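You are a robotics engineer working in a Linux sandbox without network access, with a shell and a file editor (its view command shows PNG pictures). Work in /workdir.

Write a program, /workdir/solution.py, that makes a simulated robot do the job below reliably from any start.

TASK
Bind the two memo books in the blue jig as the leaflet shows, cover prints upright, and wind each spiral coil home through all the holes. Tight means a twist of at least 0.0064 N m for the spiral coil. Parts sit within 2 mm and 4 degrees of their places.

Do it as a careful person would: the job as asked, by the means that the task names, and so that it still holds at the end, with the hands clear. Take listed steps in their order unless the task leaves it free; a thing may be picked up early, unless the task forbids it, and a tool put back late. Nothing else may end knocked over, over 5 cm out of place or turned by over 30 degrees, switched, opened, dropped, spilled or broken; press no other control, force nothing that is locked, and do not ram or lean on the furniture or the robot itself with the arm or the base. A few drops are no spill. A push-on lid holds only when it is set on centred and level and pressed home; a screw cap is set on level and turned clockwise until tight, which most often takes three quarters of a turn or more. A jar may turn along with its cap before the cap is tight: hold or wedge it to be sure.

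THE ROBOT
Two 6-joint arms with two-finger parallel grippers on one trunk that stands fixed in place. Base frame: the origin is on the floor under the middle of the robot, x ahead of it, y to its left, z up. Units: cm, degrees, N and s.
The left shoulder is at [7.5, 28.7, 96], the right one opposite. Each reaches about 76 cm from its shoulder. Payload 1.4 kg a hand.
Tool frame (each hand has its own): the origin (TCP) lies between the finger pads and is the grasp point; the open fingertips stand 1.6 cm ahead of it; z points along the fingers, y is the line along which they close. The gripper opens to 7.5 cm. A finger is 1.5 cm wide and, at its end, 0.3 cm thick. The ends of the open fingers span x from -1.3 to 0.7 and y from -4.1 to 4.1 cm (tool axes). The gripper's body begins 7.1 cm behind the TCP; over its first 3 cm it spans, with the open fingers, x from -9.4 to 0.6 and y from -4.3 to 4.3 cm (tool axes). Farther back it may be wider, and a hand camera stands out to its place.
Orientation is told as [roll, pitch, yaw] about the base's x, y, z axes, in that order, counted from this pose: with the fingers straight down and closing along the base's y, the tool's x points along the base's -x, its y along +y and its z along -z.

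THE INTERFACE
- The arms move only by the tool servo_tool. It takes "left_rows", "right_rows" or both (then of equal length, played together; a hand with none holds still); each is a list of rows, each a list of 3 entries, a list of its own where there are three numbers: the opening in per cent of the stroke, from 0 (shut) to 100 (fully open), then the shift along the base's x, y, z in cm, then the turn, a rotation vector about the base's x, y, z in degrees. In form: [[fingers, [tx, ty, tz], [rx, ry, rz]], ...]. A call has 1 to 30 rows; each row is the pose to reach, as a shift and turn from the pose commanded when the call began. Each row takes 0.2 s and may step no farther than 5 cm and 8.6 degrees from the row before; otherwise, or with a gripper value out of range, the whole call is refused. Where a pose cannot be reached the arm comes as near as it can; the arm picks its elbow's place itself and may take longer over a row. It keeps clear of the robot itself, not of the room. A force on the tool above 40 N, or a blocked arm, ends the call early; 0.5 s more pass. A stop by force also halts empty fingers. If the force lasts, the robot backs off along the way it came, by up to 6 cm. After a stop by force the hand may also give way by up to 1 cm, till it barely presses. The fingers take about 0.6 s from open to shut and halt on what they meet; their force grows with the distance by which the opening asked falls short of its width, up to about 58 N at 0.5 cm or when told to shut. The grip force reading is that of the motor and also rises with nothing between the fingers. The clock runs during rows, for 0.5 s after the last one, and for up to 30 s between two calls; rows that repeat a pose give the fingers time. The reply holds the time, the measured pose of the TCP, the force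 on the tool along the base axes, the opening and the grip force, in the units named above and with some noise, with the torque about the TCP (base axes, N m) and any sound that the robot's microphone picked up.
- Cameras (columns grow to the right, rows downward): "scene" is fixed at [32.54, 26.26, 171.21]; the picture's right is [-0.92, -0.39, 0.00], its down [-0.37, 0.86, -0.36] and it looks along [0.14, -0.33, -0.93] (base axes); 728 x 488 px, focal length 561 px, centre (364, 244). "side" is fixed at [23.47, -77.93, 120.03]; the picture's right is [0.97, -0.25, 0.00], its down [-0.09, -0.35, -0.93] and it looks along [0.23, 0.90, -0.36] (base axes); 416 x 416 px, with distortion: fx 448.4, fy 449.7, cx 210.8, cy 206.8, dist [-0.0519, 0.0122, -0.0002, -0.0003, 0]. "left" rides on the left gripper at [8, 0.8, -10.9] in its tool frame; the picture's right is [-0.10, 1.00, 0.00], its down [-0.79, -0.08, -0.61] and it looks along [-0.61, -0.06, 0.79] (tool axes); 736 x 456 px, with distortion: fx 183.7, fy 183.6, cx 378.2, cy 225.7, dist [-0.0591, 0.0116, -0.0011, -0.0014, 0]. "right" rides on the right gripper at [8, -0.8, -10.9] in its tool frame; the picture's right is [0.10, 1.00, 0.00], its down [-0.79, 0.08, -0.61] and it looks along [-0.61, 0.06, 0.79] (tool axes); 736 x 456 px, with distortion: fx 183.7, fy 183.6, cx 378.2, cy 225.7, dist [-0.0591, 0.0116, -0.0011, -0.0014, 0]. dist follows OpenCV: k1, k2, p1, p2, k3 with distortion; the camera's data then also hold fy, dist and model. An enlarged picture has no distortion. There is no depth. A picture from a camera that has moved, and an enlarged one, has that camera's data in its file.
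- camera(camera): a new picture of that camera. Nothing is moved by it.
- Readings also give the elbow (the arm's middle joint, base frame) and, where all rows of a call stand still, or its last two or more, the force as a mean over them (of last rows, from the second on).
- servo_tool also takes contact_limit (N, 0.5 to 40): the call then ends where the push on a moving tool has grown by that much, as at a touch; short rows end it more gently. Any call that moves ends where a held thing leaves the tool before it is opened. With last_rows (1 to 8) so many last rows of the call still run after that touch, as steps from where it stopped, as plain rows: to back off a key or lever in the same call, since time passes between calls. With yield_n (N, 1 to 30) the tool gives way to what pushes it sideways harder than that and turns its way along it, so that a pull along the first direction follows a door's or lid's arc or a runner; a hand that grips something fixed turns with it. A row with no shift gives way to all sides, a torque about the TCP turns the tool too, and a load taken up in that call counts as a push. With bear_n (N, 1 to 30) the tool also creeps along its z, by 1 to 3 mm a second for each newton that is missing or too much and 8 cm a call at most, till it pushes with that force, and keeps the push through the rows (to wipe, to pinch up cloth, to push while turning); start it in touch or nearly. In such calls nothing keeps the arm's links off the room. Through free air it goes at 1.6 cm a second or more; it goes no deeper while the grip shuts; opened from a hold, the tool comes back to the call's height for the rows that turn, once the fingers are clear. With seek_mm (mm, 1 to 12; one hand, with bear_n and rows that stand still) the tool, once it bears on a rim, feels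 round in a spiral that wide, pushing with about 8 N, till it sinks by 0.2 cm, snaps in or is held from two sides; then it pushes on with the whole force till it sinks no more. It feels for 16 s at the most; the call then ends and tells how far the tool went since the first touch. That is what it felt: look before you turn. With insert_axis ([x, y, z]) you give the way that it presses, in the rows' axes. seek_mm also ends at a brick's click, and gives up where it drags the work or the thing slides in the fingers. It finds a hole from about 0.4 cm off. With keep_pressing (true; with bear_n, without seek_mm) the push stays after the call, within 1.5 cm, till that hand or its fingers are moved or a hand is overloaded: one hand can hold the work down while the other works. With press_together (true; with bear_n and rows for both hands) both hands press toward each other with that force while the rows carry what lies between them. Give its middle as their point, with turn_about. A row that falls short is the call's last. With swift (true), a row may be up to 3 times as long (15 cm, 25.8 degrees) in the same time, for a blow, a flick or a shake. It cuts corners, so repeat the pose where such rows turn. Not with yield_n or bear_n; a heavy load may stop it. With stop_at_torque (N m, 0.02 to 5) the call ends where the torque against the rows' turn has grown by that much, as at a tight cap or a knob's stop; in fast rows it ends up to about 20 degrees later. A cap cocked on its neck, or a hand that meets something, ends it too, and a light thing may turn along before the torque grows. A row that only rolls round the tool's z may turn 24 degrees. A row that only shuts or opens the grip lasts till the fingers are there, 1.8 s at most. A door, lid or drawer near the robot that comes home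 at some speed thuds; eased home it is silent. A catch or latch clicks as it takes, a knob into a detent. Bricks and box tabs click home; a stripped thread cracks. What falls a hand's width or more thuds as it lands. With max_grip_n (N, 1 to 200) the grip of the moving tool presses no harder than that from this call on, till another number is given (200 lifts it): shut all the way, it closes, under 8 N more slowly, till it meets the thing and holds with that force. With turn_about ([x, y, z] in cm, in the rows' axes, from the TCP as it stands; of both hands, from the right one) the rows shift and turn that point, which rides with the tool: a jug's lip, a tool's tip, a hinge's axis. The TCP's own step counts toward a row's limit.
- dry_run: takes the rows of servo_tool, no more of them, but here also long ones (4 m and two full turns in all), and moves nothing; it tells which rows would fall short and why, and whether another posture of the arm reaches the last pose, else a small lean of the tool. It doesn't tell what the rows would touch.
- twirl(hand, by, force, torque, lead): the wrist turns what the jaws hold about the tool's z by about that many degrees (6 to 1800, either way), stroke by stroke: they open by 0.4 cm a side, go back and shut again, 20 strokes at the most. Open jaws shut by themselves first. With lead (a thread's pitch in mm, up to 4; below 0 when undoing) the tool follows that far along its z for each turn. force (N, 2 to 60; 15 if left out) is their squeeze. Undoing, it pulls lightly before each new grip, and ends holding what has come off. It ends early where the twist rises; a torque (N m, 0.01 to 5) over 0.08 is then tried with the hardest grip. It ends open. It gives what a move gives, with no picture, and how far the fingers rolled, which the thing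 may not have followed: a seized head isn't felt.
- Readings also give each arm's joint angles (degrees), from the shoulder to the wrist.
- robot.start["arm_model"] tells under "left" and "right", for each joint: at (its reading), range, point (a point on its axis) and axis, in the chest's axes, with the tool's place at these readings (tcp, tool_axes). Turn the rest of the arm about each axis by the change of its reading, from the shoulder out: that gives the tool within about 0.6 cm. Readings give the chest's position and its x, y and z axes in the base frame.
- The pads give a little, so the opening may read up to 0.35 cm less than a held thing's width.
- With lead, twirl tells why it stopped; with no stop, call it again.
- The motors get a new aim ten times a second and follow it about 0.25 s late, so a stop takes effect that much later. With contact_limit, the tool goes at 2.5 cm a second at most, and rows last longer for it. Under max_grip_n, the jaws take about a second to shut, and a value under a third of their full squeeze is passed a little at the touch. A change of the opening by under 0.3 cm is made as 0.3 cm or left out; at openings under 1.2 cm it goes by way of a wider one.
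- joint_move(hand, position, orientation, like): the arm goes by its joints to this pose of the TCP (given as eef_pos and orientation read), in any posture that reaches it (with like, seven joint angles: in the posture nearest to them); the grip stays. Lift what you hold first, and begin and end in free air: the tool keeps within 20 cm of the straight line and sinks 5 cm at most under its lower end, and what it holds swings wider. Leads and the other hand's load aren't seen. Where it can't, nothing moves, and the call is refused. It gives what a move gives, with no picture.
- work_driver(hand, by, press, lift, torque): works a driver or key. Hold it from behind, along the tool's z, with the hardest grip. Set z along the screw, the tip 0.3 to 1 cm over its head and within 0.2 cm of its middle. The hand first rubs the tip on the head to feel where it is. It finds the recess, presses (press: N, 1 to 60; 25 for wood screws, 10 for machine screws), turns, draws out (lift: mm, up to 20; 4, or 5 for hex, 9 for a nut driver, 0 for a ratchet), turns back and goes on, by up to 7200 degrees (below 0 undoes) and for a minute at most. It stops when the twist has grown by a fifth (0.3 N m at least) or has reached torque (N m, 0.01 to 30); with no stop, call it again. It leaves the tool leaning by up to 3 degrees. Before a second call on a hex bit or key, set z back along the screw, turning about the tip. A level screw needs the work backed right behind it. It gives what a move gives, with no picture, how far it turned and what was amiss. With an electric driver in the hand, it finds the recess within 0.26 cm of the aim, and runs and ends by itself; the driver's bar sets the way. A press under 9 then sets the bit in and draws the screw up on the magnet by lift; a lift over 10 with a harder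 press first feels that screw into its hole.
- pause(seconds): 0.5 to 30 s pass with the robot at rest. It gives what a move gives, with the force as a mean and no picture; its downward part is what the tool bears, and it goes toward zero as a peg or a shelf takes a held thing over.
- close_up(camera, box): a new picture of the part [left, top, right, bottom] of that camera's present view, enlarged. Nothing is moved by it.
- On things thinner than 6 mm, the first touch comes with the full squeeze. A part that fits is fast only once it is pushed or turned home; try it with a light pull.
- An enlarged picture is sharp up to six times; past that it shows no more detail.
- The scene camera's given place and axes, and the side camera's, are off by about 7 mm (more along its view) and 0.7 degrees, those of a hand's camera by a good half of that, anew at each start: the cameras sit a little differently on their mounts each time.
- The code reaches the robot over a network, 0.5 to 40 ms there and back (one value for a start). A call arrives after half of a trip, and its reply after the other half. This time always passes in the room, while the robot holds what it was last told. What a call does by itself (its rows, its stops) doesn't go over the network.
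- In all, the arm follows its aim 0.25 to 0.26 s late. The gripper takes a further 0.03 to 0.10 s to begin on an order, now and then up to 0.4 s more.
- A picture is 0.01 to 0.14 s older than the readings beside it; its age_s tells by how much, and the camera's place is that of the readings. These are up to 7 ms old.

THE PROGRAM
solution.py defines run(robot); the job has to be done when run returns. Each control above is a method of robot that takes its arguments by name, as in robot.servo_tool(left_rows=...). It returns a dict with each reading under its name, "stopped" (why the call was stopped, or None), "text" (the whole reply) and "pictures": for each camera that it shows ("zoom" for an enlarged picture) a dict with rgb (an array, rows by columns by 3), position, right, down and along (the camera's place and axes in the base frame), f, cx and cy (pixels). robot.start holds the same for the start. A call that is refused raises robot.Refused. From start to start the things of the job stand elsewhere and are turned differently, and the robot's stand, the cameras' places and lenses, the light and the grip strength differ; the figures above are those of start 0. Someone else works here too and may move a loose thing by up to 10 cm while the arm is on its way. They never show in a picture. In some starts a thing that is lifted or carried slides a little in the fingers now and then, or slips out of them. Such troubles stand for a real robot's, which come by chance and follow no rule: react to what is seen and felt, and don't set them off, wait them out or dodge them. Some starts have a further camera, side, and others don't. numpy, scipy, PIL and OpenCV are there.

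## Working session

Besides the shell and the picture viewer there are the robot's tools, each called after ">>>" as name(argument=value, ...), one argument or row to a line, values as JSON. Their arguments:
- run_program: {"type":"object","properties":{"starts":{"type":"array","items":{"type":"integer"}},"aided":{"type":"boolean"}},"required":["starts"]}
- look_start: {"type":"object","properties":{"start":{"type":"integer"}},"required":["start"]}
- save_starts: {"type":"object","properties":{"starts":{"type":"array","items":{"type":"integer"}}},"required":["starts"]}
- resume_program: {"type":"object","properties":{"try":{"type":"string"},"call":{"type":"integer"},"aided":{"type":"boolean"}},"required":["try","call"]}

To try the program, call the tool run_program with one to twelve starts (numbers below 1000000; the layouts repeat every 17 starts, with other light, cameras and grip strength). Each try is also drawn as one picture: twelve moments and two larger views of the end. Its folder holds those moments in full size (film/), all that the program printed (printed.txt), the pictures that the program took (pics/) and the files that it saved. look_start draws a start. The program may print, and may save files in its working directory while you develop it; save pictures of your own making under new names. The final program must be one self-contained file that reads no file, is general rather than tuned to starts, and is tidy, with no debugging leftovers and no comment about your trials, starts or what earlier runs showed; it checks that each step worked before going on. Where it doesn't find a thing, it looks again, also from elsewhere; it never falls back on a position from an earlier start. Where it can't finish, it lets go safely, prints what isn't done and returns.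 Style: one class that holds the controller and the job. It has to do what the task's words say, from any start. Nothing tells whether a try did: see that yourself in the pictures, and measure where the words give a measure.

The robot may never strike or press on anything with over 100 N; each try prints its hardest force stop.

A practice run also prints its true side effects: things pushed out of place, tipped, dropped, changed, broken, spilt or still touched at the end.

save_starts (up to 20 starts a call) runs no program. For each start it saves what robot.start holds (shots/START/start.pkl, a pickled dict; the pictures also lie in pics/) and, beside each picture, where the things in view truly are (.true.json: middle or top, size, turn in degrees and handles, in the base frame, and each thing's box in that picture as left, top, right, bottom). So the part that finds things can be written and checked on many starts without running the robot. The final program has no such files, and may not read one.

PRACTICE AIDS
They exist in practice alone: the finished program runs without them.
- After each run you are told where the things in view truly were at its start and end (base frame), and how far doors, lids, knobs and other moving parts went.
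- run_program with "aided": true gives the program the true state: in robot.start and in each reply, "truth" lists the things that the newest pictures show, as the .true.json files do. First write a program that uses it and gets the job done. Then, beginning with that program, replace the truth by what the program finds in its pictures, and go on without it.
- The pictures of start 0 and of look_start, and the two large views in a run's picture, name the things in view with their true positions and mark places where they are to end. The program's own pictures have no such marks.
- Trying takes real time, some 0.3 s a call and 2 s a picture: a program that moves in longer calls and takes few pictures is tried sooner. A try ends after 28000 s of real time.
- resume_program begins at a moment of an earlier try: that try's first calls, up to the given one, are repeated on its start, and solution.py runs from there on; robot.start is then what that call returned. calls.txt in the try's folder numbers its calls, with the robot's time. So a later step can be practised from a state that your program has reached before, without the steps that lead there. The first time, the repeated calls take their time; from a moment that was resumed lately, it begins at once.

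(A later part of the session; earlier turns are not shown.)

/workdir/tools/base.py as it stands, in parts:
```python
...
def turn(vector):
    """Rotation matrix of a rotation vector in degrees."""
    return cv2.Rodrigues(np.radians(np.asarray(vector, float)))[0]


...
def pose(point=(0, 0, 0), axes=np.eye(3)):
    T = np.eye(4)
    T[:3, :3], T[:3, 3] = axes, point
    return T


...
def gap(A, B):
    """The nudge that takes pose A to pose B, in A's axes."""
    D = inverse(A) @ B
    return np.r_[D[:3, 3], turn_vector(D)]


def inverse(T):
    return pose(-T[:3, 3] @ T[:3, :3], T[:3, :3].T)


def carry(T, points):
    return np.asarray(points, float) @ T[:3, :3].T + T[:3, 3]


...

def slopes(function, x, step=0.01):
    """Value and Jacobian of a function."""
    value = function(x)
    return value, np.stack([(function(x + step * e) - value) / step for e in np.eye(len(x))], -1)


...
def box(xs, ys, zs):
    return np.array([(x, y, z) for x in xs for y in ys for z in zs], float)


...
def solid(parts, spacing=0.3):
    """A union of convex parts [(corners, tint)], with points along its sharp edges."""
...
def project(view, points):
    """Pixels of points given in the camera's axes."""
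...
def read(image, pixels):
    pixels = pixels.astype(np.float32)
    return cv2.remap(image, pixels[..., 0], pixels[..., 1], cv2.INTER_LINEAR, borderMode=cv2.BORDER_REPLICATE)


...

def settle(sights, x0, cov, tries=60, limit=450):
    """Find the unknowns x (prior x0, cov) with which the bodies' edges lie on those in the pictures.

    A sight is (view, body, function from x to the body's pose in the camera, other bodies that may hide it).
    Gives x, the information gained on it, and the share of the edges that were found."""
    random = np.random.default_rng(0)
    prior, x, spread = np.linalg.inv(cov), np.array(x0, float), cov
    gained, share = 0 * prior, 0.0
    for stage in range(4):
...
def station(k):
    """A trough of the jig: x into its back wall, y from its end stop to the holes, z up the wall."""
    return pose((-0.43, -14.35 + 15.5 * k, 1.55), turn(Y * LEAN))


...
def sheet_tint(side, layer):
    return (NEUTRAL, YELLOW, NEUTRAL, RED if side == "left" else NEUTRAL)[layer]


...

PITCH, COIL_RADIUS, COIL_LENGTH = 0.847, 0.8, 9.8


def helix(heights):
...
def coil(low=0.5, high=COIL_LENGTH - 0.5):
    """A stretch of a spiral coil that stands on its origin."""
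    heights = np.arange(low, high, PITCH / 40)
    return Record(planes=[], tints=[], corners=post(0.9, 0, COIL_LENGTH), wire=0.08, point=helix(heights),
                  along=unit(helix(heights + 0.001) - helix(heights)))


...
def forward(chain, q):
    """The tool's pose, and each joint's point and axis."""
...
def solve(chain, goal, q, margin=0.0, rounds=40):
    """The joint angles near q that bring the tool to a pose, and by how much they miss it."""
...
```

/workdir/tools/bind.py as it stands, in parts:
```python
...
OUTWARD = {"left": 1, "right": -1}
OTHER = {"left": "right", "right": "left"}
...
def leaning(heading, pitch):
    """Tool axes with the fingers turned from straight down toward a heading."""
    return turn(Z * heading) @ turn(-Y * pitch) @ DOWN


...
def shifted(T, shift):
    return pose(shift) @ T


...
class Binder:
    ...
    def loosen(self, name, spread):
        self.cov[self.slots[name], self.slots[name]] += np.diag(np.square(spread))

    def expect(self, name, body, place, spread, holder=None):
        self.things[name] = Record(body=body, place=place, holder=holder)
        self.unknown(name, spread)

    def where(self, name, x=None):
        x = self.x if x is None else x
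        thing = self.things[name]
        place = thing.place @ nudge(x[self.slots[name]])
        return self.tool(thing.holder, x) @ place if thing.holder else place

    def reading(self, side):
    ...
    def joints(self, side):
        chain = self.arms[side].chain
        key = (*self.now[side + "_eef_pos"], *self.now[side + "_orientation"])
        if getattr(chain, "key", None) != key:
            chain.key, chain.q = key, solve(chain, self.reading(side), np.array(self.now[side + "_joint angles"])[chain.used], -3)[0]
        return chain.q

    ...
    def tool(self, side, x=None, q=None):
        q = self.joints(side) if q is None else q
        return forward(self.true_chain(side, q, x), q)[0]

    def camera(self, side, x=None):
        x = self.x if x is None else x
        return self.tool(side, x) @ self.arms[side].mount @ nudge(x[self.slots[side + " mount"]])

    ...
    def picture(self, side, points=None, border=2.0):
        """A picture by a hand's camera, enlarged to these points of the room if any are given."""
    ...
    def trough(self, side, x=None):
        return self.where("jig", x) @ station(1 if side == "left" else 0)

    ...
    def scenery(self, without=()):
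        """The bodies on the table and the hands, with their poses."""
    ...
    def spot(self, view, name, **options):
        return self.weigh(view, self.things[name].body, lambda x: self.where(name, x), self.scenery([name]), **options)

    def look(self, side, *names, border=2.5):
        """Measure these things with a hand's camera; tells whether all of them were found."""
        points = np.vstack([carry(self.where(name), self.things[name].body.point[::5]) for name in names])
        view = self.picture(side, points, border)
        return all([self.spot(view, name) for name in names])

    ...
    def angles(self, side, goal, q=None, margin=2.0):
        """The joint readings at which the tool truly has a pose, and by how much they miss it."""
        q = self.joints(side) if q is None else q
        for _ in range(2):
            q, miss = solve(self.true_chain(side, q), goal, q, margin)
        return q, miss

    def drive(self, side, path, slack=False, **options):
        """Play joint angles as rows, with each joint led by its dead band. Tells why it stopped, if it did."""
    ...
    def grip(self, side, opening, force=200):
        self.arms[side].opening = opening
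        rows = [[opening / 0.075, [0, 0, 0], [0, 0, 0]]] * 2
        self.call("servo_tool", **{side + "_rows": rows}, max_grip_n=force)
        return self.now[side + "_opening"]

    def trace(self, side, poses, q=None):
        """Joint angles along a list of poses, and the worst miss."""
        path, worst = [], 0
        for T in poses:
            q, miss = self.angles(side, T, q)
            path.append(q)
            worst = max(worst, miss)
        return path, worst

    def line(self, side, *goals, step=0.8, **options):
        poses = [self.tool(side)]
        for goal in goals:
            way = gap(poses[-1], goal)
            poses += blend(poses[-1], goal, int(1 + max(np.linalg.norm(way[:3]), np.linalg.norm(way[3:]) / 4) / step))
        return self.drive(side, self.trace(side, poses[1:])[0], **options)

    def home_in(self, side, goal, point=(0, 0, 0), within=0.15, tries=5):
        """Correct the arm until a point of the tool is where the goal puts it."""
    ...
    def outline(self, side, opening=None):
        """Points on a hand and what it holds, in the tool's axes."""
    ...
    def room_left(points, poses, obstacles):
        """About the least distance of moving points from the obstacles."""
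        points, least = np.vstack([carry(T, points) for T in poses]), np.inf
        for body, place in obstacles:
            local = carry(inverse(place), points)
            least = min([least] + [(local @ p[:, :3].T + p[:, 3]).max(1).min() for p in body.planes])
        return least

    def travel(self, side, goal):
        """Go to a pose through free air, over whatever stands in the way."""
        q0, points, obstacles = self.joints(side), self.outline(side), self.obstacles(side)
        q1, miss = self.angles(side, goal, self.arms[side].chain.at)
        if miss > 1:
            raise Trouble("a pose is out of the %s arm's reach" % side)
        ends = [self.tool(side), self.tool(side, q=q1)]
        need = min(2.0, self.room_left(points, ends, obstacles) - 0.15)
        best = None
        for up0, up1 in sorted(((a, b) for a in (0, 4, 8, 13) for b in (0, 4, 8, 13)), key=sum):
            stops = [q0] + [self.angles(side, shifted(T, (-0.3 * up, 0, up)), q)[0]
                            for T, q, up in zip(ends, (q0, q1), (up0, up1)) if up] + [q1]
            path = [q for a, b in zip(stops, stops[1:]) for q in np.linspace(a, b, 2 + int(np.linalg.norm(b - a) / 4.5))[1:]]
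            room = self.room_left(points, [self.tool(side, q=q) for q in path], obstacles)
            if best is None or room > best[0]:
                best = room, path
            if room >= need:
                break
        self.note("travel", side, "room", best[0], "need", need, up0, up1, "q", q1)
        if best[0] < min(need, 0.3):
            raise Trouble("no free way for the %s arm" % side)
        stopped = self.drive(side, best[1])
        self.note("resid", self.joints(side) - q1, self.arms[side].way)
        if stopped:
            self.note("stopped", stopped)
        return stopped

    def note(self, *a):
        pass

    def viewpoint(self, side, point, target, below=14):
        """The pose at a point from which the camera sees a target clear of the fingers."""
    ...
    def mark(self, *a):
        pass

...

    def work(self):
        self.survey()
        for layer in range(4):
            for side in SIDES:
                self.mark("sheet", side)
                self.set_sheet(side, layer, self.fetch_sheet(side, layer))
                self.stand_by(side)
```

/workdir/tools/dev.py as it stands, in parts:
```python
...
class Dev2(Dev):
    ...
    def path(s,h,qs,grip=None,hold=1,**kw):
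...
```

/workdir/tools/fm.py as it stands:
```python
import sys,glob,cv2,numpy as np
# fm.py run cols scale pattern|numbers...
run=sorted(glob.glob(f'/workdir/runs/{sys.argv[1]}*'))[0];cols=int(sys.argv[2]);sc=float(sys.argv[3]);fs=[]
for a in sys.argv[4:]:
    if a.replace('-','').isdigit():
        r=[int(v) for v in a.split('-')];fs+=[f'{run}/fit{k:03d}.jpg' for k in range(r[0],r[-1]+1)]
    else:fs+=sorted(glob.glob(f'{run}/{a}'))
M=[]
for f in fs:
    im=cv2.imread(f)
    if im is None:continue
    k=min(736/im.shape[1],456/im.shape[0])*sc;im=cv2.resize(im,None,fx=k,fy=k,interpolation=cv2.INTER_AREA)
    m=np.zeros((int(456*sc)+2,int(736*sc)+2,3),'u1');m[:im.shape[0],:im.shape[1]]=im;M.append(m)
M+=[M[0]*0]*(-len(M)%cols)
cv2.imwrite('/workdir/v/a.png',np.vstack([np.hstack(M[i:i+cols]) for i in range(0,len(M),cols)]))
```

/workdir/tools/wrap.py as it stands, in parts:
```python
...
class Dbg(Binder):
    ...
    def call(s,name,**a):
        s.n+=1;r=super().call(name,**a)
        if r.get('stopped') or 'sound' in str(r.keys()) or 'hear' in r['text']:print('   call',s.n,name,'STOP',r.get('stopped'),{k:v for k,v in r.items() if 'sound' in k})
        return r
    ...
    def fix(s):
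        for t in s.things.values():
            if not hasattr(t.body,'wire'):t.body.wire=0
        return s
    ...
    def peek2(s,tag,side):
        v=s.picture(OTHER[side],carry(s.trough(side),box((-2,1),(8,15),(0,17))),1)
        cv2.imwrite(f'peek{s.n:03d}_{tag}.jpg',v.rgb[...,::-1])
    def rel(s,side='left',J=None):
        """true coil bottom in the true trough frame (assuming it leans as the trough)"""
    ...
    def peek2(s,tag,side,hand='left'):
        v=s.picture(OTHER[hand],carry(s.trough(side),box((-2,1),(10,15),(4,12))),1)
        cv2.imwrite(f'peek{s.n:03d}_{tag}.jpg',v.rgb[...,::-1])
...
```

```bash
cd /workdir; python3 - <<'E'
s=open('tools/base.py').read()
s=s.replace('''def slopes(function''','''def cheapest(options, penalty):
    """Of options (cost, *details), the one whose cost and penalty add up to the least."""
    best = (np.inf,)
    for cost, *details in sorted(options, key=lambda option: option[0]):
        if cost < best[0]:
            best = min(best, (cost + penalty(*details), *details), key=lambda option: option[0])
    return best


def slopes(function''')
s=s.replace('''def settle(''','''def reach_of_colour(view, place, starts, way):
    """How far the colour of a flat face goes on from these points of it."""
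    steps = np.arange(0, 3, 0.02)
    colour = read(view.log, project(view, carry(place, starts[:, None] + steps[:, None] * way)))
    change = np.median(np.linalg.norm(colour - np.median(colour[:, :10], (0, 1)), axis=2), 0)
    return steps[np.argmax(change > 0.45 * change.max())]


def settle(''')
s=s.replace('''PITCH, COIL_RADIUS, COIL_LENGTH = 0.847, 0.8, 9.8
''','''PITCH, COIL_RADIUS, COIL_LENGTH = 0.847, 0.8, 9.8
MOUTH = (0.5, 6.37, 7.6)              # where a coil's axis meets the top of a book, in the cover's axes
''')
open('tools/base.py','w').write(s)
s=open('tools/bind.py').read()
s=s.replace('''        return self.tool(thing.holder, x) @ place if thing.holder else place
''','''        if thing.holder is None:
            return place
        return (self.tool if thing.holder in SIDES else self.where)(thing.holder, x) @ place
''')
s=s.replace('''self.scenery([name]), **options)''','''self.scenery([name, name.replace("cover", "stack")]), **options)''')
s=s.replace('''    def trace(self, side, poses, q=None):''','''    def trace(self, side, poses, q=None, margin=2.0):''').replace("q, miss = self.angles(side, T, q)\n","q, miss = self.angles(side, T, q, margin)\n")
s=s.replace('''    def travel(self''','''    def hardship(self, side, opening, without=()):
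        """A function that tells how badly a list of poses lacks room or reach."""
        points, obstacles = self.outline(side, opening), self.obstacles(side, without)
        return lambda poses, room=1.8: (3 * max(0, room - self.room_left(points, poses, obstacles))
                                        + 5 * self.trace(side, poses, self.arms[side].chain.at, 5)[1])

    def travel(self''')
s=s.replace('''    def work(self):''','''    def plan_coil(self, book, peg):
        """The hand, its grasp on the coil and its heading over the book that suit both the peg and the book."""
        foot, mouth = self.where("peg board") @ pose((0, peg, 1.2)), self.where(book + " cover") @ pose(MOUTH)
        others = [y for y in self.pegged if y != peg]
        self.pegged, both = others, self.pegged
        hardship = {side: self.hardship(side, 3.6) for side in SIDES}
        self.pegged = both

        def grasp(lean, height, heading):
            return pose(height * Z, leaning(heading, lean)) @ pose(-0.3 * Z)

        def at_peg(side, lean, height, heading):
            T = pose(foot[:3, 3]) @ grasp(lean, height, heading)
            return hardship[side]([T, T @ pose(-4 * Z), shifted(T, 5 * Z)], 1.3)

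        def at_book(side, lean, height, heading):
            return hardship[side]([mouth @ pose(up * Z) @ grasp(lean, height, heading) for up in (-0.3, 3)], 1.2)

        def both_places(*hold):
            headings = [(abs(heading) / 90, *hold, heading) for heading in range(-90, 91, 15)]
            found[hold] = cheapest(headings, at_peg), cheapest([(2 * c, *rest) for c, *rest in headings], at_book)
            return found[hold][0][0] + found[hold][1][0]

        found = {}
        cost, *hold = cheapest([((side != book) / 2 + (lean - 40) / 25 + (height - 3.2) / 2, side, lean, height)
                                for side in SIDES for lean in (40, 50, 60, 68) for height in (3.2, 4.4, 6)], both_places)
        pick, enter = (option[-1] for option in found[tuple(hold)])
        self.note("plan coil", cost, hold, pick, enter)
        return hold[0], inverse(foot) @ pose(foot[:3, 3]) @ grasp(*hold[1:], pick), enter

    def fetch_coil(self, book):
        peg = max(self.pegged, key=lambda y: OUTWARD[book] * self.where("peg board")[1, 1] * y)
        side, grasp, heading = self.plan_coil(book, peg)
        self.grip(side, 3.6)
        foot = pose((0, peg, 1.2))
        self.travel(side, shifted(self.where("peg board") @ foot @ grasp @ pose(-4.5 * Z), 3 * Z))
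        self.loosen("peg board", [0.5, 0.5, 0, 0, 0, 2])
        self.look(side, "peg board")
        self.expect("coil", coil(), foot, [0.12, 0.12, 0.3, 1, 1, 0.01], "peg board")
        self.look(side, "peg board", "coil", border=1.5)
        rise = self.x[self.slots["coil"]][2]
        self.expect("coil", coil(), foot @ pose(axes=turn(-Z * 360 * rise / PITCH)), [0.12, 0.12, 0.05, 1, 1, 0.01], "peg board")
        self.note("phase", rise)

        def goal():
            return pose(self.where("coil")[:3, 3], self.where("peg board")[:3, :3]) @ grasp

        self.line(side, goal() @ pose(-3 * Z))
        self.look(side, "peg board", "coil", border=1.5)
        self.line(side, goal(), step=0.5)
        self.look(side, "coil", border=1.5)
        self.home_in(side, goal())
        held = inverse(self.tool(side)) @ self.where("coil")
        self.things.pop("coil")
        self.pegged.remove(peg)
        width = self.grip(side, 0, 20)
        self.note("width", width, gap(inverse(grasp), held))
        self.expect(side + " load", coil(), held, [0.15, 0.15, 0.1, 1.5, 1.5, 0.01], side)
        self.line(side, shifted(self.tool(side), 4.5 * Z), step=0.5)
        self.loosen(side + " load", [0.1, 0.1, 0.1, 1, 1, 0])
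        self.look(side, side + " load", border=1.5)
        self.mark("picked", side)
        return side, heading

    def watch(self, side, target):
        """Put a hand where its camera sees a point of the jig from the hand's own side."""
        hardship = self.hardship(side, None)

        def place(angle, away, up):
            return self.viewpoint(side, target + turn(Z * OUTWARD[side] * -angle) @ (-away * X) + up * Z, target, 22)

        cost, *best = cheapest([((85 - angle) / 30 + (away - 12) / 8 + (up - 8) / 8, angle, away, up) for angle in (85, 70, 55, 40)
                                for away in (12, 16, 21) for up in (8, 12, 17)], lambda *a: hardship([place(*a)], 4))
        self.note("watch", cost, best)
        self.travel(side, place(*best))

    def enter_coil(self, book, side, heading):
        """Set the held coil on the book's edge, again and again, until it has caught in the top hole."""
        load, cover = side + " load", book + " cover"
        shoulder, wrist = [1], [3, 4]

        def mouth():
            return self.where(cover) @ pose(MOUTH)

        def over(up):
            held = inverse(self.tool(side)) @ self.where(load)
            spin = heading - np.degrees(np.arctan2(held[2, 1], held[2, 0]))
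            return mouth() @ pose(up * Z, turn(Z * spin)) @ inverse(held)

        def move_tip(target, joints, by):
            """Of the change in some joints that takes the coil's tip to a point, make the part of those in by."""
            held, q = inverse(self.tool(side)) @ self.where(load), self.joints(side)
            tip, J = slopes(lambda v: (inverse(mouth()) @ self.tool(side, q=v) @ held)[:3, 3], q)
            change = np.zeros(6)
            change[joints] = np.linalg.solve(J[:, joints], target - tip)
            return np.where(np.isin(range(6), by), change, 0), tip, J

        def measure():
            near = self.picture(side, carry(mouth(), box((-1, 1), (-5, 1), (-3.5, 4))), 0.5)
            edge = 6 + reach_of_colour(near, inverse(self.camera(side)) @ self.where(cover), np.linspace((-0.1, 2, 6), (-0.1, 5, 6), 15), Z)
            self.note("edge", edge)
            if edge > 7.9:
                return True
            self.spot(near, cover), self.spot(near, load)
            far = self.picture(OTHER[side], carry(mouth(), box((-1, 1), (-7, 1), (-3.5, 10))), 0.7)
            self.spot(far, cover), self.spot(far, load)
            return False

        self.travel(side, over(3))
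        self.watch(OTHER[side], mouth()[:3, 3])
        self.loosen(load, [0.1, 0.1, 0.1, 1, 1, 0])
        for each in SIDES:
            self.look(each, "jig", cover, load)
        self.line(side, over(0.9), step=0.5)
        measure()
        self.home_in(side, over(0.6), point=(inverse(self.tool(side)) @ self.where(load))[:3, 3])
        measure()
        self.mark("hover", side)
        for dx, dy in self.offsets:
            target = np.array([dx, dy, 0])
            for _ in range(5):
                change, tip, J = move_tip(target, shoulder + wrist, wrist)
                if np.linalg.norm(J[:2] @ change) < 0.05:
                    break
                self.drive(side, [self.joints(side) + change * (np.linalg.norm(J[:2] * change, axis=0) > 0.03)], slack=True)
            change, tip, J = move_tip(target, shoulder + wrist, wrist)
            landing = tip - J[:, 1] * tip[2] / J[2, 1]
            for depth in (-0.4, 0.45):
                change, tip, J = move_tip(target, shoulder + wrist, wrist)
                self.drive(side, [self.joints(side) + np.eye(6)[1] * (depth - tip[2]) / J[2, 1]], slack=True)
                self.probe(depth, side, book, landing, move_tip(target, shoulder + wrist, wrist)[1], _)
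            self.loosen(load, [0.05, 0.05, 0.05, 0.5, 0.5, 0])
            if measure():
                change, tip, J = move_tip(target, shoulder + wrist, wrist)
                self.drive(side, [self.joints(side) + np.eye(6)[1] * (-0.45 - tip[2]) / J[2, 1]], slack=True)
                self.mark("caught", side)
                return True
        return False

    def work(self):''')
open('tools/bind.py','w').write(s)
s=open('tools/wrap.py').read()
s=s.replace("or 'sound' in str(r.keys()) or 'hear' in r['text']:print('   call',s.n,name,'STOP',r.get('stopped'),{k:v for k,v in r.items() if 'sound' in k})","or any(w in r['text'] for w in('sound','hear','thud','click','crack','microph')):print('   call',s.n,name,'STOP',r.get('stopped'),r['text'][-200:])")
s+='''    offsets=[(0,0),(-.12,0),(0,.12),(.12,0),(0,-.12),(0,0),(-.12,.12),(.12,.12),(.12,-.12),(-.12,-.12),(-.24,0),(.24,0),(0,.24),(0,-.24)]
    def probe(s,depth,side,book,landing,tip,n):
        if depth<0:s.picture(OTHER[side],carry(s.trough(book),box((-2,1),(10,15),(4,12))),1);print('   peck',s.n,'landing',landing[:2],'tries',n,'bottom',tip,s.rel(book))
        else:print('      hover',tip)
'''
open('tools/wrap.py','w').write(s)
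E
cat > solution.py <<'E'
import sys; sys.path.insert(0,'/workdir/tools')
from wrap import *
def run(robot):
    d=Dbg(robot,'/workdir/runs/033_start10/state224.pkl').fix();d.J=(52,9.5,74)
    for b in SIDES:
        d.expect(b+' cover',solid([(box((-.1,-.09),(-6.35,6.35),(0,7.6)),sheet_tint(b,3))],.15),station(int(b=='left'))@pose((-1.24,6.38,.05),turn(Y*.8)),[.05,.1,.04,.2,.7,.3],'jig')
    side,heading=d.fetch_coil('left')
    print(d.enter_coil('left',side,heading));d.peek2('k','left');print(d.rel())
E
```

```text
(no output)
```

>>> resume_program(
  try="033_start10",
  call=224,
  aided=true,
)

```text
start 10: the program ran to its end; ended at 494 s after 100 calls; force stops 0; side effects: w coil is still touched; picture: runs/037_start10/film.png
truly, at the start (base frame, cm): back board middle [42.5, 27.4, 78.4], turned -106.0 degrees; squared block middle [39.1, 28.4, 78.4], turned -106.0 degrees; ruled block middle [35.6, 29.4, 78.4], turned -106.0 degrees; front cover middle [32.1, 30.3, 78.4], turned -106.0 degrees; back board middle [43.2, -5.5, 78.4], turned -87.0 degrees; squared block middle [39.6, -5.6, 78.4], turned -87.0 degrees; ruled block middle [36.0, -5.8, 78.4], turned -87.0 degrees; front cover middle [32.4, -6.0, 78.4], turned -87.0 degrees; spiral coil middle [37.7, 15.0, 80.1], turned -62.0 degrees; spiral coil middle [41.5, 8.0, 80.1], turned -62.0 degrees; sheet rack middle [37.3, 28.9, 75.3], turned -106.0 degrees; peg board middle [39.6, 11.5, 76.1], turned -62.0 degrees; type galley middle [41.5, -65.5, 74.4], turned -90.0 degrees; sheet rack middle [37.8, -5.7, 75.3], turned -87.0 degrees; leaflet middle [70.1, 8.8, 87.3], turned -90.0 degrees
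truly, at the end (base frame, cm): back board middle [52.4, 17.0, 79.3], turned -90.0 degrees; squared block middle [52.1, 17.0, 79.4], turned -90.0 degrees; ruled block middle [51.7, 17.0, 79.5], turned -90.0 degrees; front cover middle [51.5, 17.0, 79.8], turned -90.0 degrees; back board middle [52.4, 1.6, 79.3], turned -90.0 degrees; squared block middle [52.1, 1.6, 79.4], turned -90.0 degrees; ruled block middle [51.7, 1.7, 79.5], turned -90.0 degrees; front cover middle [51.4, 1.6, 79.6], turned -90.0 degrees; spiral coil middle [54.2, 23.4, 87.7], turned -62.0 degrees; spiral coil middle [41.6, 7.8, 80.1], turned -62.0 degrees; peg board middle [39.7, 11.3, 76.1], turned -62.0 degrees; sheet rack middle [37.5, 28.8, 75.3], turned -105.0 degrees; leaflet middle [70.1, 8.8, 87.3], turned -90.0 degrees; sheet rack middle [37.9, -5.7, 75.3], turned -88.0 degrees
 load [-0.03  0.01  0.03 -0.04  0.01 -0.01] sd [0.29 0.49 0.03 1.38 1.29 4.47] share 0.61 surprise 1 
   peck 294 landing [-0.1   0.09] tries 1 bottom [-0.1   0.05 -0.24] coil [-0.56 12.85  7.74] yaw -62.0 tilt 17 | b [-0.17  0.    0.04] 15 | f [-1.21  0.    0.07] 15
      hover [-0.08  0.07  0.22]
   edge 7.64
   fit115 l left cover [ 0.03  0.04  0.02  0.1  -0.06  0.17] sd [3.81 0.26 2.08 0.37 4.39 0.71] share 0.97 surprise 1 
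   fit116 l left load [ 0.02 -0.   -0.   -0.   -0.02 -0.  ] sd [0.05 0.03 0.02 0.41 0.37 4.46] share 0.72 surprise 0 
   fit117 r left cover [-0.01  0.01 -0.   -0.05 -0.07  0.04] sd [1.07 1.7  0.35 1.21 0.62 3.58] share 0.99 surprise 0 
   fit118 r left load [-0.04  0.01  0.03 -0.04  0.02 -0.01] sd [0.29 0.49 0.03 1.36 1.29 4.47] share 0.63 surprise 1 
   peck 303 landing [0.15 0.1 ] tries 4 bottom [ 0.14  0.04 -0.03] coil [-0.32 12.85  8.01] yaw -62.0 tilt 16 | b [-0.17  0.    0.04] 15 | f [-1.21  0.    0.07] 15
      hover [ 0.12 -0.    0.09]
   edge 7.56
   fit119 l left cover [-0.03 -0.04 -0.04  0.14  0.03  0.  ] sd [3.81 0.28 2.08 0.38 4.39 0.72] share 0.99 surprise 1 
   fit120 l left load [ 0.01 -0.01 -0.    0.04  0.03 -0.  ] sd [0.05 0.03 0.02 0.41 0.37 4.46] share 0.72 surprise 0 
   fit121 r left cover [-0.02  0.01 -0.02 -0.04 -0.03  0.06] sd [1.07 1.7  0.35 1.21 0.62 3.58] share 0.99 surprise 0 
   fit122 r left load [-0.01  0.    0.04 -0.05  0.01 -0.02] sd [0.29 0.49 0.04 1.38 1.29 4.47] share 0.62 surprise 1 
   peck 310 landing [ 0.11 -0.13] tries 2 bottom [ 0.13 -0.07 -0.3 ] coil [-0.31 12.65  7.59] yaw -62.0 tilt 16 | b [-0.17  0.    0.04] 15 | f [-1.21  0.    0.07] 15
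      hover [ 0.13 -0.09 -0.14]
   edge 7.68
   fit123 l left cover [ 0.04  0.    0.06  0.02 -0.08  0.05] sd [3.84 0.26 2.03 0.36 4.39 0.7 ] share 0.97 surprise 0 
   fit124 l left load [ 0.01  0.   -0.01 -0.08 -0.03 -0.  ] sd [0.04 0.03 0.02 0.39 0.35 4.46] share 0.74 surprise 0 
   fit125 r left cover [-0.01  0.01 -0.    0.   -0.07  0.05] sd [1.07 1.7  0.35 1.22 0.62 3.57] share 0.99 surprise 0 
   fit126 r left load [-0.04  0.01  0.02 -0.05  0.03 -0.01] sd [0.28 0.48 0.04 1.36 1.26 4.47] share 0.61 surprise 1 
   peck 320 landing [-0.21 -0.08] tries 4 bottom [-0.2   0.02 -0.35] coil [-0.6  12.75  7.52] yaw -62.0 tilt 16 | b [-0.17  0.    0.04] 15 | f [-1.17  0.    0.29] 15
      hover [-0.21  0.02 -0.02]
   edge 8.12
== caught left call 323 t=493.6
True
coil [-0.6  12.75  7.52] yaw -62.0 tilt 16 | b [-0.17  0.    0.04] 15 | f [-1.17  0.    0.29] 16
```

```bash
cd /workdir; cut -c1-190 runs/037*/printed.txt | grep -v -e resid | head -90
```

```text
   plan coil 0.01 ['left', 40, 3.2] 0 0
   travel left room 1.32 need 1.22 0 4 q [ 35.28   0.9  142.39   1.56 111.88  28.89]
   fit70 l peg board [ 0.34 -0.08  0.1  -0.06 -0.39 -0.14] sd [0.04 0.03 0.04 0.21 0.26 0.21] share 0.69 surprise 1 
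   fit71 l peg board [ 0.01 -0.01 -0.01 -0.05 -0.1   0.  ] sd [0.06 0.04 0.05 0.26 0.32 0.26] share 0.70 surprise 0 
   fit72 l coil [-0.02  0.05  0.5   0.5   1.08  0.06] sd [0.04 0.03 0.02 0.26 0.3  4.46] share 0.74 surprise 5 
   phase 0.48
   fit73 l peg board [ 0.06 -0.08 -0.02 -0.04 -0.09  0.01] sd [0.06 0.04 0.04 0.22 0.31 0.28] share 0.62 surprise 1 
   fit74 l coil [ 0.08 -0.05  0.    0.01 -0.78  0.04] sd [0.03 0.01 0.01 0.22 0.38 4.46] share 0.72 surprise 2 
   fit75 l coil [-0.05  0.02  0.   -0.13 -0.13  0.  ] sd [0.02 0.01 0.01 0.17 0.32 4.45] share 0.70 surprise 1 
   width 1.73 [ -0.     0.1    0.07   0.72  -0.2  156.97]
   fit76 l left load [ 0.07  0.09 -0.04 -0.33 -0.14  0.  ] sd [0.02 0.02 0.01 0.35 0.41 4.47] share 0.70 surprise 0 
== picked left call 235 t=419.5
   travel left room 2.77 need 2.0 0 4 q [ 8.96 38.99 73.34 43.14 94.52  9.95]
   watch 0.5 [70, 12, 8]
   travel right room 4.99 need 2.0 0 0 q [ 37.05  43.92  82.3   -3.11  60.69 -13.44]
   fit77 l jig [-0.14  0.52  0.06  0.03 -0.35  0.04] sd [0.02 0.02 0.05 0.24 0.34 0.07] share 0.65 surprise 7 
   fit78 l left cover [ 0.03  0.1   0.06  0.16  0.33 -0.03] sd [0.09 0.02 0.05 0.45 1.02 0.66] share 0.88 surprise 2 
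   fit79 l left load [-0.01  0.   -0.01 -0.    0.13  0.  ] sd [0.06 0.05 0.02 0.83 0.91 4.47] share 0.56 surprise 0 
   fit80 r jig [ 0.52 -0.1   0.52  0.23 -0.67 -0.3 ] sd [0.09 0.15 0.15 0.33 1.62 0.3 ] share 0.41 surprise 1 
   fit81 r left cover [ 0.13 -0.11 -0.07  0.16 -0.47  0.38] sd [0.95 1.45 0.26 0.95 0.81 3.24] share 0.86 surprise 14 
   fit82 r left load [-0.01  0.02  0.03 -0.01 -0.04 -0.  ] sd [0.66 1.12 0.06 2.64 2.44 4.47] share 0.42 surprise 0 
   edge 7.78
   fit83 l left cover [ 0.08  0.12  0.12  0.2  -0.2   0.27] sd [3.82 0.18 2.07 0.3  4.41 0.59] share 0.99 surprise 4 
   fit84 l left load [ 0.01 -0.01 -0.01  0.09 -0.09 -0.  ] sd [0.05 0.03 0.02 0.4  0.37 4.46] share 0.72 surprise 0 
   fit85 r left cover [ 0.   -0.02  0.02  0.13 -0.46  0.21] sd [1.07 1.65 0.3  1.08 0.61 3.61] share 1.00 surprise 2 
   fit86 r left load [-0.03  0.01  0.02 -0.01  0.02 -0.02] sd [0.3  0.49 0.03 1.39 1.3  4.47] share 0.62 surprise 1 
   edge 7.6
   fit87 l left cover [-0.02 -0.1  -0.    0.08 -0.02 -0.01] sd [3.82 0.24 2.07 0.34 4.4  0.65] share 0.97 surprise 3 
   fit88 l left load [ 0.01 -0.   -0.   -0.   -0.06 -0.  ] sd [0.05 0.03 0.02 0.4  0.37 4.46] share 0.72 surprise 0 
   fit89 r left cover [-0.01 -0.01 -0.01  0.   -0.26  0.12] sd [1.07 1.65 0.32 1.11 0.61 3.59] share 1.00 surprise 1 
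   fit90 r left load [-0.01  0.    0.03 -0.02  0.01 -0.01] sd [0.3  0.49 0.03 1.4  1.29 4.47] share 0.61 surprise 1 
== hover left call 249 t=438.5
   peck 252 landing [ 0.02 -0.04] tries 1 bottom [ 0.01 -0.08  0.01] coil [-0.42 12.75  7.98] yaw -62.0 tilt 16 | b [-0.17  0.    0.04] 15 | f [-1.21  0.    0.07] 15
      hover [ 0.03 -0.1   0.14]
   edge 7.62
   fit91 l left cover [-0.01 -0.09  0.    0.18 -0.04  0.09] sd [3.83 0.23 2.06 0.34 4.4  0.66] share 0.99 surprise 2 
   fit92 l left load [ 0.01 -0.01 -0.    0.07  0.05 -0.  ] sd [0.05 0.03 0.02 0.39 0.36 4.46] share 0.74 surprise 0 
   fit93 r left cover [ 0.   -0.01 -0.    0.01 -0.18  0.07] sd [1.07 1.65 0.33 1.13 0.61 3.58] share 0.99 surprise 0 
   fit94 r left load [-0.02  0.    0.03 -0.02  0.01 -0.01] sd [0.29 0.48 0.03 1.38 1.28 4.47] share 0.62 surprise 1 
   peck 260 landing [-0.15 -0.01] tries 3 bottom [-0.15 -0.04 -0.05] coil [-0.51 12.75  7.95] yaw -62.0 tilt 16 | b [-0.17  0.    0.04] 15 | f [-1.21  0.    0.07] 15
      hover [-0.15 -0.09  0.07]
   edge 7.6
   fit95 l left cover [-0.01 -0.06 -0.01  0.14 -0.02  0.07] sd [3.83 0.24 2.05 0.35 4.4  0.67] share 0.98 surprise 1 
   fit96 l left load [ 0.01 -0.   -0.   -0.02  0.   -0.  ] sd [0.04 0.03 0.02 0.38 0.34 4.46] share 0.75 surprise 0 
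   fit97 r left cover [ 0.   -0.   -0.    0.   -0.14  0.06] sd [1.06 1.65 0.33 1.15 0.62 3.56] share 1.00 surprise 0 
   fit98 r left load [-0.05  0.01  0.02 -0.05  0.02 -0.01] sd [0.29 0.48 0.03 1.38 1.29 4.47] share 0.61 surprise 1 
   peck 266 landing [0.02 0.11] tries 1 bottom [-0.01  0.12 -0.03] coil [-0.39 12.85  7.88] yaw -62.0 tilt 16 | b [-0.17  0.    0.04] 15 | f [-1.21  0.    0.07] 15
      hover [0.   0.14 0.12]
   edge 7.6
   fit99 l left cover [ 0.01  0.07 -0.02  0.11 -0.01  0.18] sd [3.82 0.24 2.05 0.35 4.39 0.69] share 0.97 surprise 2 
   fit100 l left load [ 0.01 -0.01 -0.    0.05 -0.   -0.  ] sd [0.05 0.03 0.02 0.41 0.36 4.46] share 0.72 surprise 0 
   fit101 r left cover [-0.01  0.01 -0.   -0.02 -0.1   0.06] sd [1.06 1.66 0.33 1.16 0.62 3.56] share 0.99 surprise 0 
   fit102 r left load [-0.03  0.01  0.03 -0.05 -0.01 -0.02] sd [0.29 0.48 0.04 1.39 1.27 4.47] share 0.61 surprise 1 
   peck 276 landing [0.03 0.  ] tries 4 bottom [0.03 0.03 0.  ] coil [-0.42 12.75  7.98] yaw -62.0 tilt 16 | b [-0.17  0.    0.04] 15 | f [-1.21  0.    0.07] 15
      hover [0.03 0.05 0.14]
   edge 7.68
   fit103 l left cover [ 0.05  0.06  0.06  0.05 -0.08  0.13] sd [3.82 0.24 2.06 0.34 4.4  0.66] share 0.98 surprise 1 
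   fit104 l left load [ 0.02 -0.01 -0.    0.04  0.03 -0.  ] sd [0.05 0.03 0.02 0.4  0.36 4.46] share 0.73 surprise 0 
   fit105 r left cover [-0.01  0.01 -0.01 -0.05 -0.09  0.06] sd [1.06 1.66 0.34 1.17 0.62 3.55] share 0.99 surprise 0 
   fit106 r left load [-0.02  0.    0.03 -0.05  0.01 -0.01] sd [0.29 0.48 0.03 1.39 1.29 4.47] share 0.61 surprise 1 
   peck 282 landing [-0.04 -0.15] tries 1 bottom [-0.05 -0.08 -0.06] coil [-0.51 12.65  7.95] yaw -62.0 tilt 16 | b [-0.17  0.    0.04] 15 | f [-1.21  0.    0.07] 15
      hover [-0.07 -0.15  0.34]
   edge 7.58
   fit107 l left cover [ 0.    0.04 -0.03  0.11  0.01  0.15] sd [3.8  0.23 2.1  0.34 4.4  0.64] share 0.99 surprise 1 
   fit108 l left load [ 0.01 -0.   -0.    0.01 -0.01 -0.  ] sd [0.05 0.03 0.02 0.4  0.37 4.46] share 0.72 surprise 0 
   fit109 r left cover [-0.01  0.01 -0.01 -0.05 -0.07  0.03] sd [1.07 1.69 0.35 1.2  0.62 3.59] share 0.99 surprise 0 
   fit110 r left load [-0.03  0.01  0.03 -0.03  0.   -0.02] sd [0.28 0.49 0.03 1.35 1.28 4.47] share 0.63 surprise 1 
   peck 288 landing [-0.03 -0.  ] tries 1 bottom [-0.05 -0.1   0.07] coil [-0.51 12.75  7.95] yaw -62.0 tilt 16 | b [-0.17  0.    0.04] 15 | f [-1.21  0.    0.07] 15
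      hover [-0.05 -0.11  0.19]
   edge 7.64
   fit111 l left cover [ 0.01 -0.07  0.03  0.1  -0.06  0.02] sd [3.81 0.26 2.07 0.36 4.39 0.69] share 0.99 surprise 1 
   fit112 l left load [ 0.01  0.   -0.01 -0.03 -0.02 -0.  ] sd [0.05 0.03 0.02 0.39 0.36 4.46] share 0.73 surprise 0 
   fit113 r left cover [ 0.01 -0.01 -0.01 -0.04 -0.09  0.01] sd [1.07 1.69 0.35 1.2  0.62 3.57] share 0.99 surprise 0 
   fit114 r left load [-0.03  0.01  0.03 -0.04  0.01 -0.01] sd [0.29 0.49 0.03 1.38 1.29 4.47] share 0.61 surprise 1 
   peck 294 landing [-0.1   0.09] tries 1 bottom [-0.1   0.05 -0.24] coil [-0.56 12.85  7.74] yaw -62.0 tilt 17 | b [-0.17  0.    0.04] 15 | f [-1.21  0.    0.07] 15
      hover [-0.08  0.07  0.22]
   edge 7.64
   fit115 l left cover [ 0.03  0.04  0.02  0.1  -0.06  0.17] sd [3.81 0.26 2.08 0.37 4.39 0.71] share 0.97 surprise 1 
   fit116 l left load [ 0.02 -0.   -0.   -0.   -0.02 -0.  ] sd [0.05 0.03 0.02 0.41 0.37 4.46] share 0.72 surprise 0 
   fit117 r left cover [-0.01  0.01 -0.   -0.05 -0.07  0.04] sd [1.07 1.7  0.35 1.21 0.62 3.58] share 0.99 surprise 0 
   fit118 r left load [-0.04  0.01  0.03 -0.04  0.02 -0.01] sd [0.29 0.49 0.03 1.36 1.29 4.47] share 0.63 surprise 1 
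   peck 303 landing [0.15 0.1 ] tries 4 bottom [ 0.14  0.04 -0.03] coil [-0.32 12.85  8.01] yaw -62.0 tilt 16 | b [-0.17  0.    0.04] 15 | f [-1.21  0.    0.07] 15
      hover [ 0.12 -0.    0.09]
   edge 7.56
   fit119 l left cover [-0.03 -0.04 -0.04  0.14  0.03  0.  ] sd [3.81 0.28 2.08 0.38 4.39 0.72] share 0.99 surprise 1 
   fit120 l left load [ 0.01 -0.01 -0.    0.04  0.03 -0.  ] sd [0.05 0.03 0.02 0.41 0.37 4.46] share 0.72 surprise 0 
   fit121 r left cover [-0.02  0.01 -0.02 -0.04 -0.03  0.06] sd [1.07 1.7  0.35 1.21 0.62 3.58] share 0.99 surprise 0 
   fit122 r left load [-0.01  0.    0.04 -0.05  0.01 -0.02] sd [0.29 0.49 0.04 1.38 1.29 4.47] share 0.62 surprise 1 
   peck 310 landing [ 0.11 -0.13] tries 2 bottom [ 0.13 -0.07 -0.3 ] coil [-0.31 12.65  7.59] yaw -62.0 tilt 16 | b [-0.17  0.    0.04] 15 | f [-1.21  0.    0.07] 15
      hover [ 0.13 -0.09 -0.14]
```

```bash
cd /workdir; python3 tools/fm.py 037 2 1 72 123-124 126
```

```text
(no output)
```

View /workdir/v/a.png

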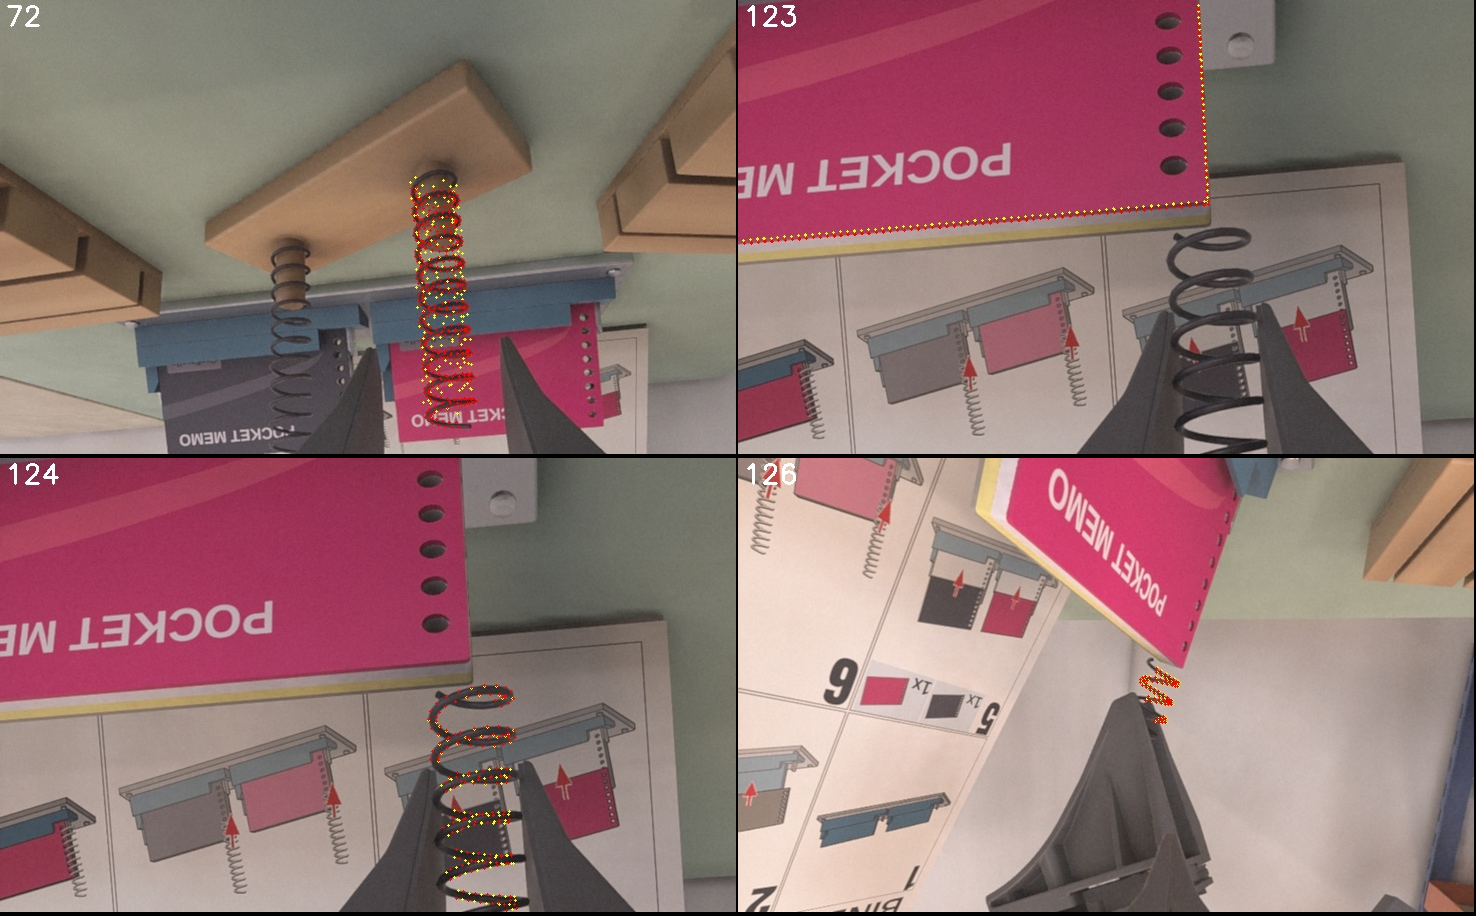

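```bash
cd /workdir; cat > solution.py <<'E'
import sys; sys.path.insert(0,'/workdir/tools')
from wrap import *
def run(robot):
    d=Dbg(robot);r=np.random.default_rng(int(robot.start['left_eef_pos'][0]*100));rows=[]
    d.note=lambda *a:None
    d.travel('right',pose((30,-32,103),leaning(0,10)))
    s='left';n=0
    while n<16:
        g=pose((r.uniform(30,64),r.uniform(0,26),r.uniform(91,97)),leaning(r.uniform(-90,30),r.uniform(15,50)))
        if d.angles(s,g,d.arms[s].chain.at,8)[1]>.1:continue
        n+=1;d.travel(s,g)
        for k in range(14):
            q0=d.joints(s);size=r.choice([.7,1.5,3]);dq=r.choice([-1,1],6)*r.uniform(.6,1.2,6)*size
            if k%2:dq=-last*r.uniform(.7,1.3)
            last=dq;m=1 if k<6 else int(size*2+1)
            d.drive(s,list(np.linspace(q0,q0+dq,m+1)[1:]));rows.append(np.r_[q0,dq,d.arms[s].aim,d.joints(s),m])
    pickle.dump((np.array(rows),d.arms[s].chain),open('lag.pkl','wb'))
E
```

```text
(no output)
```

>>> run_program(
  starts=[0,15],
)

```text
start 0: the program ran to its end; ended at 408 s after 243 calls; force stops 0; side effects: none; picture: runs/038_start0/film.png
truly, at the start (base frame, cm): back board middle [53.2, 21.4, 78.4], turned -74.0 degrees; squared block middle [49.7, 20.4, 78.4], turned -74.0 degrees; ruled block middle [46.3, 19.4, 78.4], turned -74.0 degrees; front cover middle [42.8, 18.4, 78.4], turned -74.0 degrees; back board middle [50.0, -25.7, 78.4], turned -98.0 degrees; squared block middle [46.4, -25.2, 78.4], turned -98.0 degrees; ruled block middle [42.9, -24.7, 78.4], turned -98.0 degrees; front cover middle [39.3, -24.2, 78.4], turned -98.0 degrees; spiral coil middle [45.9, 0.1, 80.1], turned -77.0 degrees; spiral coil middle [47.7, -7.6, 80.1], turned -77.0 degrees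; peg board middle [46.8, -3.8, 76.1], turned -77.0 degrees; sheet rack middle [48.0, 19.9, 75.3], turned -74.0 degrees; sheet rack middle [44.6, -25.0, 75.3], turned -98.0 degrees
truly, at the end (base frame, cm): back board middle [53.2, 21.4, 78.4], turned -74.0 degrees; squared block middle [49.7, 20.4, 78.4], turned -74.0 degrees; ruled block middle [46.3, 19.4, 78.4], turned -74.0 degrees; front cover middle [42.8, 18.4, 78.4], turned -74.0 degrees; back board middle [50.0, -25.7, 78.4], turned -98.0 degrees; squared block middle [46.4, -25.2, 78.4], turned -98.0 degrees; ruled block middle [42.9, -24.7, 78.4], turned -98.0 degrees; front cover middle [39.3, -24.2, 78.4], turned -98.0 degrees; spiral coil middle [45.9, 0.1, 80.1], turned -77.0 degrees; spiral coil middle [47.7, -7.6, 80.1], turned -77.0 degrees; sheet rack middle [48.0, 19.9, 75.3], turned -74.0 degrees; leaflet middle [80.5, 5.0, 87.3], turned -91.0 degrees; peg board middle [46.8, -3.8, 76.1], turned -77.0 degrees; sheet rack middle [44.6, -25.0, 75.3], turned -98.0 degrees

start 15: the program ran to its end; ended at 416 s after 243 calls; force stops 0; side effects: none; picture: runs/038_start15/film.png
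truly, at the start (base frame, cm): back board middle [55.3, 24.1, 78.4], turned -65.0 degrees; squared block middle [52.0, 22.6, 78.4], turned -65.0 degrees; ruled block middle [48.8, 21.1, 78.4], turned -65.0 degrees; front cover middle [45.5, 19.6, 78.4], turned -65.0 degrees; back board middle [49.8, -17.4, 78.4], turned -81.0 degrees; squared block middle [46.2, -18.0, 78.4], turned -81.0 degrees; ruled block middle [42.7, -18.6, 78.4], turned -81.0 degrees; front cover middle [39.1, -19.1, 78.4], turned -81.0 degrees; spiral coil middle [41.6, 9.0, 80.1], turned -96.0 degrees; spiral coil middle [40.7, 1.1, 80.1], turned -96.0 degrees; peg board middle [41.2, 5.0, 76.1], turned -96.0 degrees; sheet rack middle [44.4, -18.3, 75.3], turned -81.0 degrees; sheet rack middle [50.4, 21.9, 75.3], turned -65.0 degrees
truly, at the end (base frame, cm): back board middle [55.3, 24.1, 78.4], turned -65.0 degrees; squared block middle [52.0, 22.6, 78.4], turned -65.0 degrees; ruled block middle [48.8, 21.1, 78.4], turned -65.0 degrees; front cover middle [45.5, 19.6, 78.4], turned -65.0 degrees; back board middle [49.8, -17.4, 78.4], turned -81.0 degrees; squared block middle [46.2, -18.0, 78.4], turned -81.0 degrees; ruled block middle [42.7, -18.6, 78.4], turned -81.0 degrees; front cover middle [39.1, -19.1, 78.4], turned -81.0 degrees; spiral coil middle [41.6, 9.0, 80.1], turned -96.0 degrees; spiral coil middle [40.7, 1.1, 80.1], turned -96.0 degrees; peg board middle [41.2, 5.0, 76.1], turned -96.0 degrees; sheet rack middle [50.4, 21.9, 75.3], turned -65.0 degrees; leaflet middle [77.4, 6.4, 87.3], turned -81.0 degrees; sheet rack middle [44.4, -18.3, 75.3], turned -81.0 degrees
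```

```bash
cd /workdir/tools; cat > t_lag2.py <<'E'
import pickle
from bind import *
np.set_printoptions(precision=3,suppress=True,linewidth=200)
for run in('038_start0','038_start15'):
    R,ch=pickle.load(open(f'../runs/{run}/lag.pkl','rb'));q0,dq,aim,q,m=R[:,:6],R[:,6:12],R[:,12:18],R[:,18:24],R[:,24]
    lag=aim-q;sg=np.sign(dq);moved=(q-q0)*sg>.1
    L=[]
    for v in q:
        T,p,a=forward(ch,v);hand=carry(T,(-1,0,-11))
        L.append([np.cross(a[j],hand-p[j])[2] for j in range(6)]+[np.cross(a[1],p[2]-p[1])[2]])
    L=np.array(L);print(run,'stuck share',1-moved.mean(0))
    for j in range(6):
        k=moved[:,j];l=L[:,j];A=np.c_[np.ones(len(l)),l,sg[:,j],sg[:,j]*abs(l),sg[:,j]*(abs(dq[:,j])<1),sg[:,j]*(m>1)]
        if j==0:A[:,[1,3]]=0
        if j==1:A=np.c_[A,L[:,6],sg[:,j]*L[:,6]]
        c=np.linalg.lstsq(A[k],lag[k,j],rcond=None)[0]
        print(j,'lever',l.min().round(),l.max().round(),c,'sd',(lag[k,j]-A[k]@c).std().round(3),'plain',(lag[k,j]-sg[k,j]*(lag[k,j]*sg[k,j]).mean()).std().round(3),(lag[k,j]*sg[k,j]).mean().round(2),'max stuck',(lag[:,j]*sg[:,j])[~k].round(2)[:8])
E
python3 t_lag2.py
```

```text
038_start0 stuck share [0.    0.027 0.071 0.027 0.009 0.004]
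0 lever -0.0 -0.0 [-0.025  0.     0.265  0.     0.038  0.103] sd 0.182 plain 0.19 0.34 max stuck []
1 lever -49.0 -23.0 [-0.003  0.005  0.207  0.024  0.007  0.046  0.001 -0.   ] sd 0.386 plain 0.424 1.09 max stuck [1.91 1.71 1.62 2.6  2.26 2.06]
2 lever -33.0 -24.0 [-0.795 -0.023 -0.087  0.028 -0.019  0.092] sd 0.493 plain 0.501 0.71 max stuck [1.45 1.75 1.65 1.16 1.34 1.17 1.48 3.66]
3 lever -8.0 1.0 [-0.007  0.001  0.533  0.041 -0.042  0.001] sd 0.409 plain 0.42 0.64 max stuck [1.12 1.21 1.2  1.34 1.34 1.25]
4 lever -1.0 2.0 [-0.052  0.005  0.667  0.069 -0.023  0.006] sd 0.189 plain 0.191 0.69 max stuck [1.   1.05]
5 lever -0.0 1.0 [-0.071 -0.132  0.619  0.168 -0.015  0.024] sd 0.195 plain 0.196 0.64 max stuck [1.01]
038_start15 stuck share [0.009 0.036 0.018 0.04  0.009 0.   ]
0 lever -0.0 -0.0 [-0.015  0.     0.303  0.     0.025  0.054] sd 0.213 plain 0.215 0.34 max stuck [1.68 1.39]
1 lever -51.0 -25.0 [-0.539 -0.014 -0.093  0.032  0.041  0.053  0.017  0.005] sd 0.266 plain 0.327 1.17 max stuck [1.65 1.71 1.64 2.13 1.54 1.61 1.88 2.37]
2 lever -33.0 -23.0 [-0.135  0.004  0.559  0.007  0.048 -0.09 ] sd 0.378 plain 0.381 0.74 max stuck [1.53 1.45 0.99 1.13]
3 lever -8.0 1.0 [ 0.065  0.006  0.719  0.036 -0.082 -0.   ] sd 0.279 plain 0.291 0.83 max stuck [1.1  1.53 1.4  1.17 1.04 1.05 1.28 1.38]
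4 lever -2.0 1.0 [ 0.007  0.02   0.559  0.184  0.001 -0.015] sd 0.173 plain 0.191 0.63 max stuck [3.87 1.08]
5 lever -0.0 1.0 [-0.051  0.139  0.577 -0.036  0.004  0.018] sd 0.168 plain 0.17 0.59 max stuck []
```

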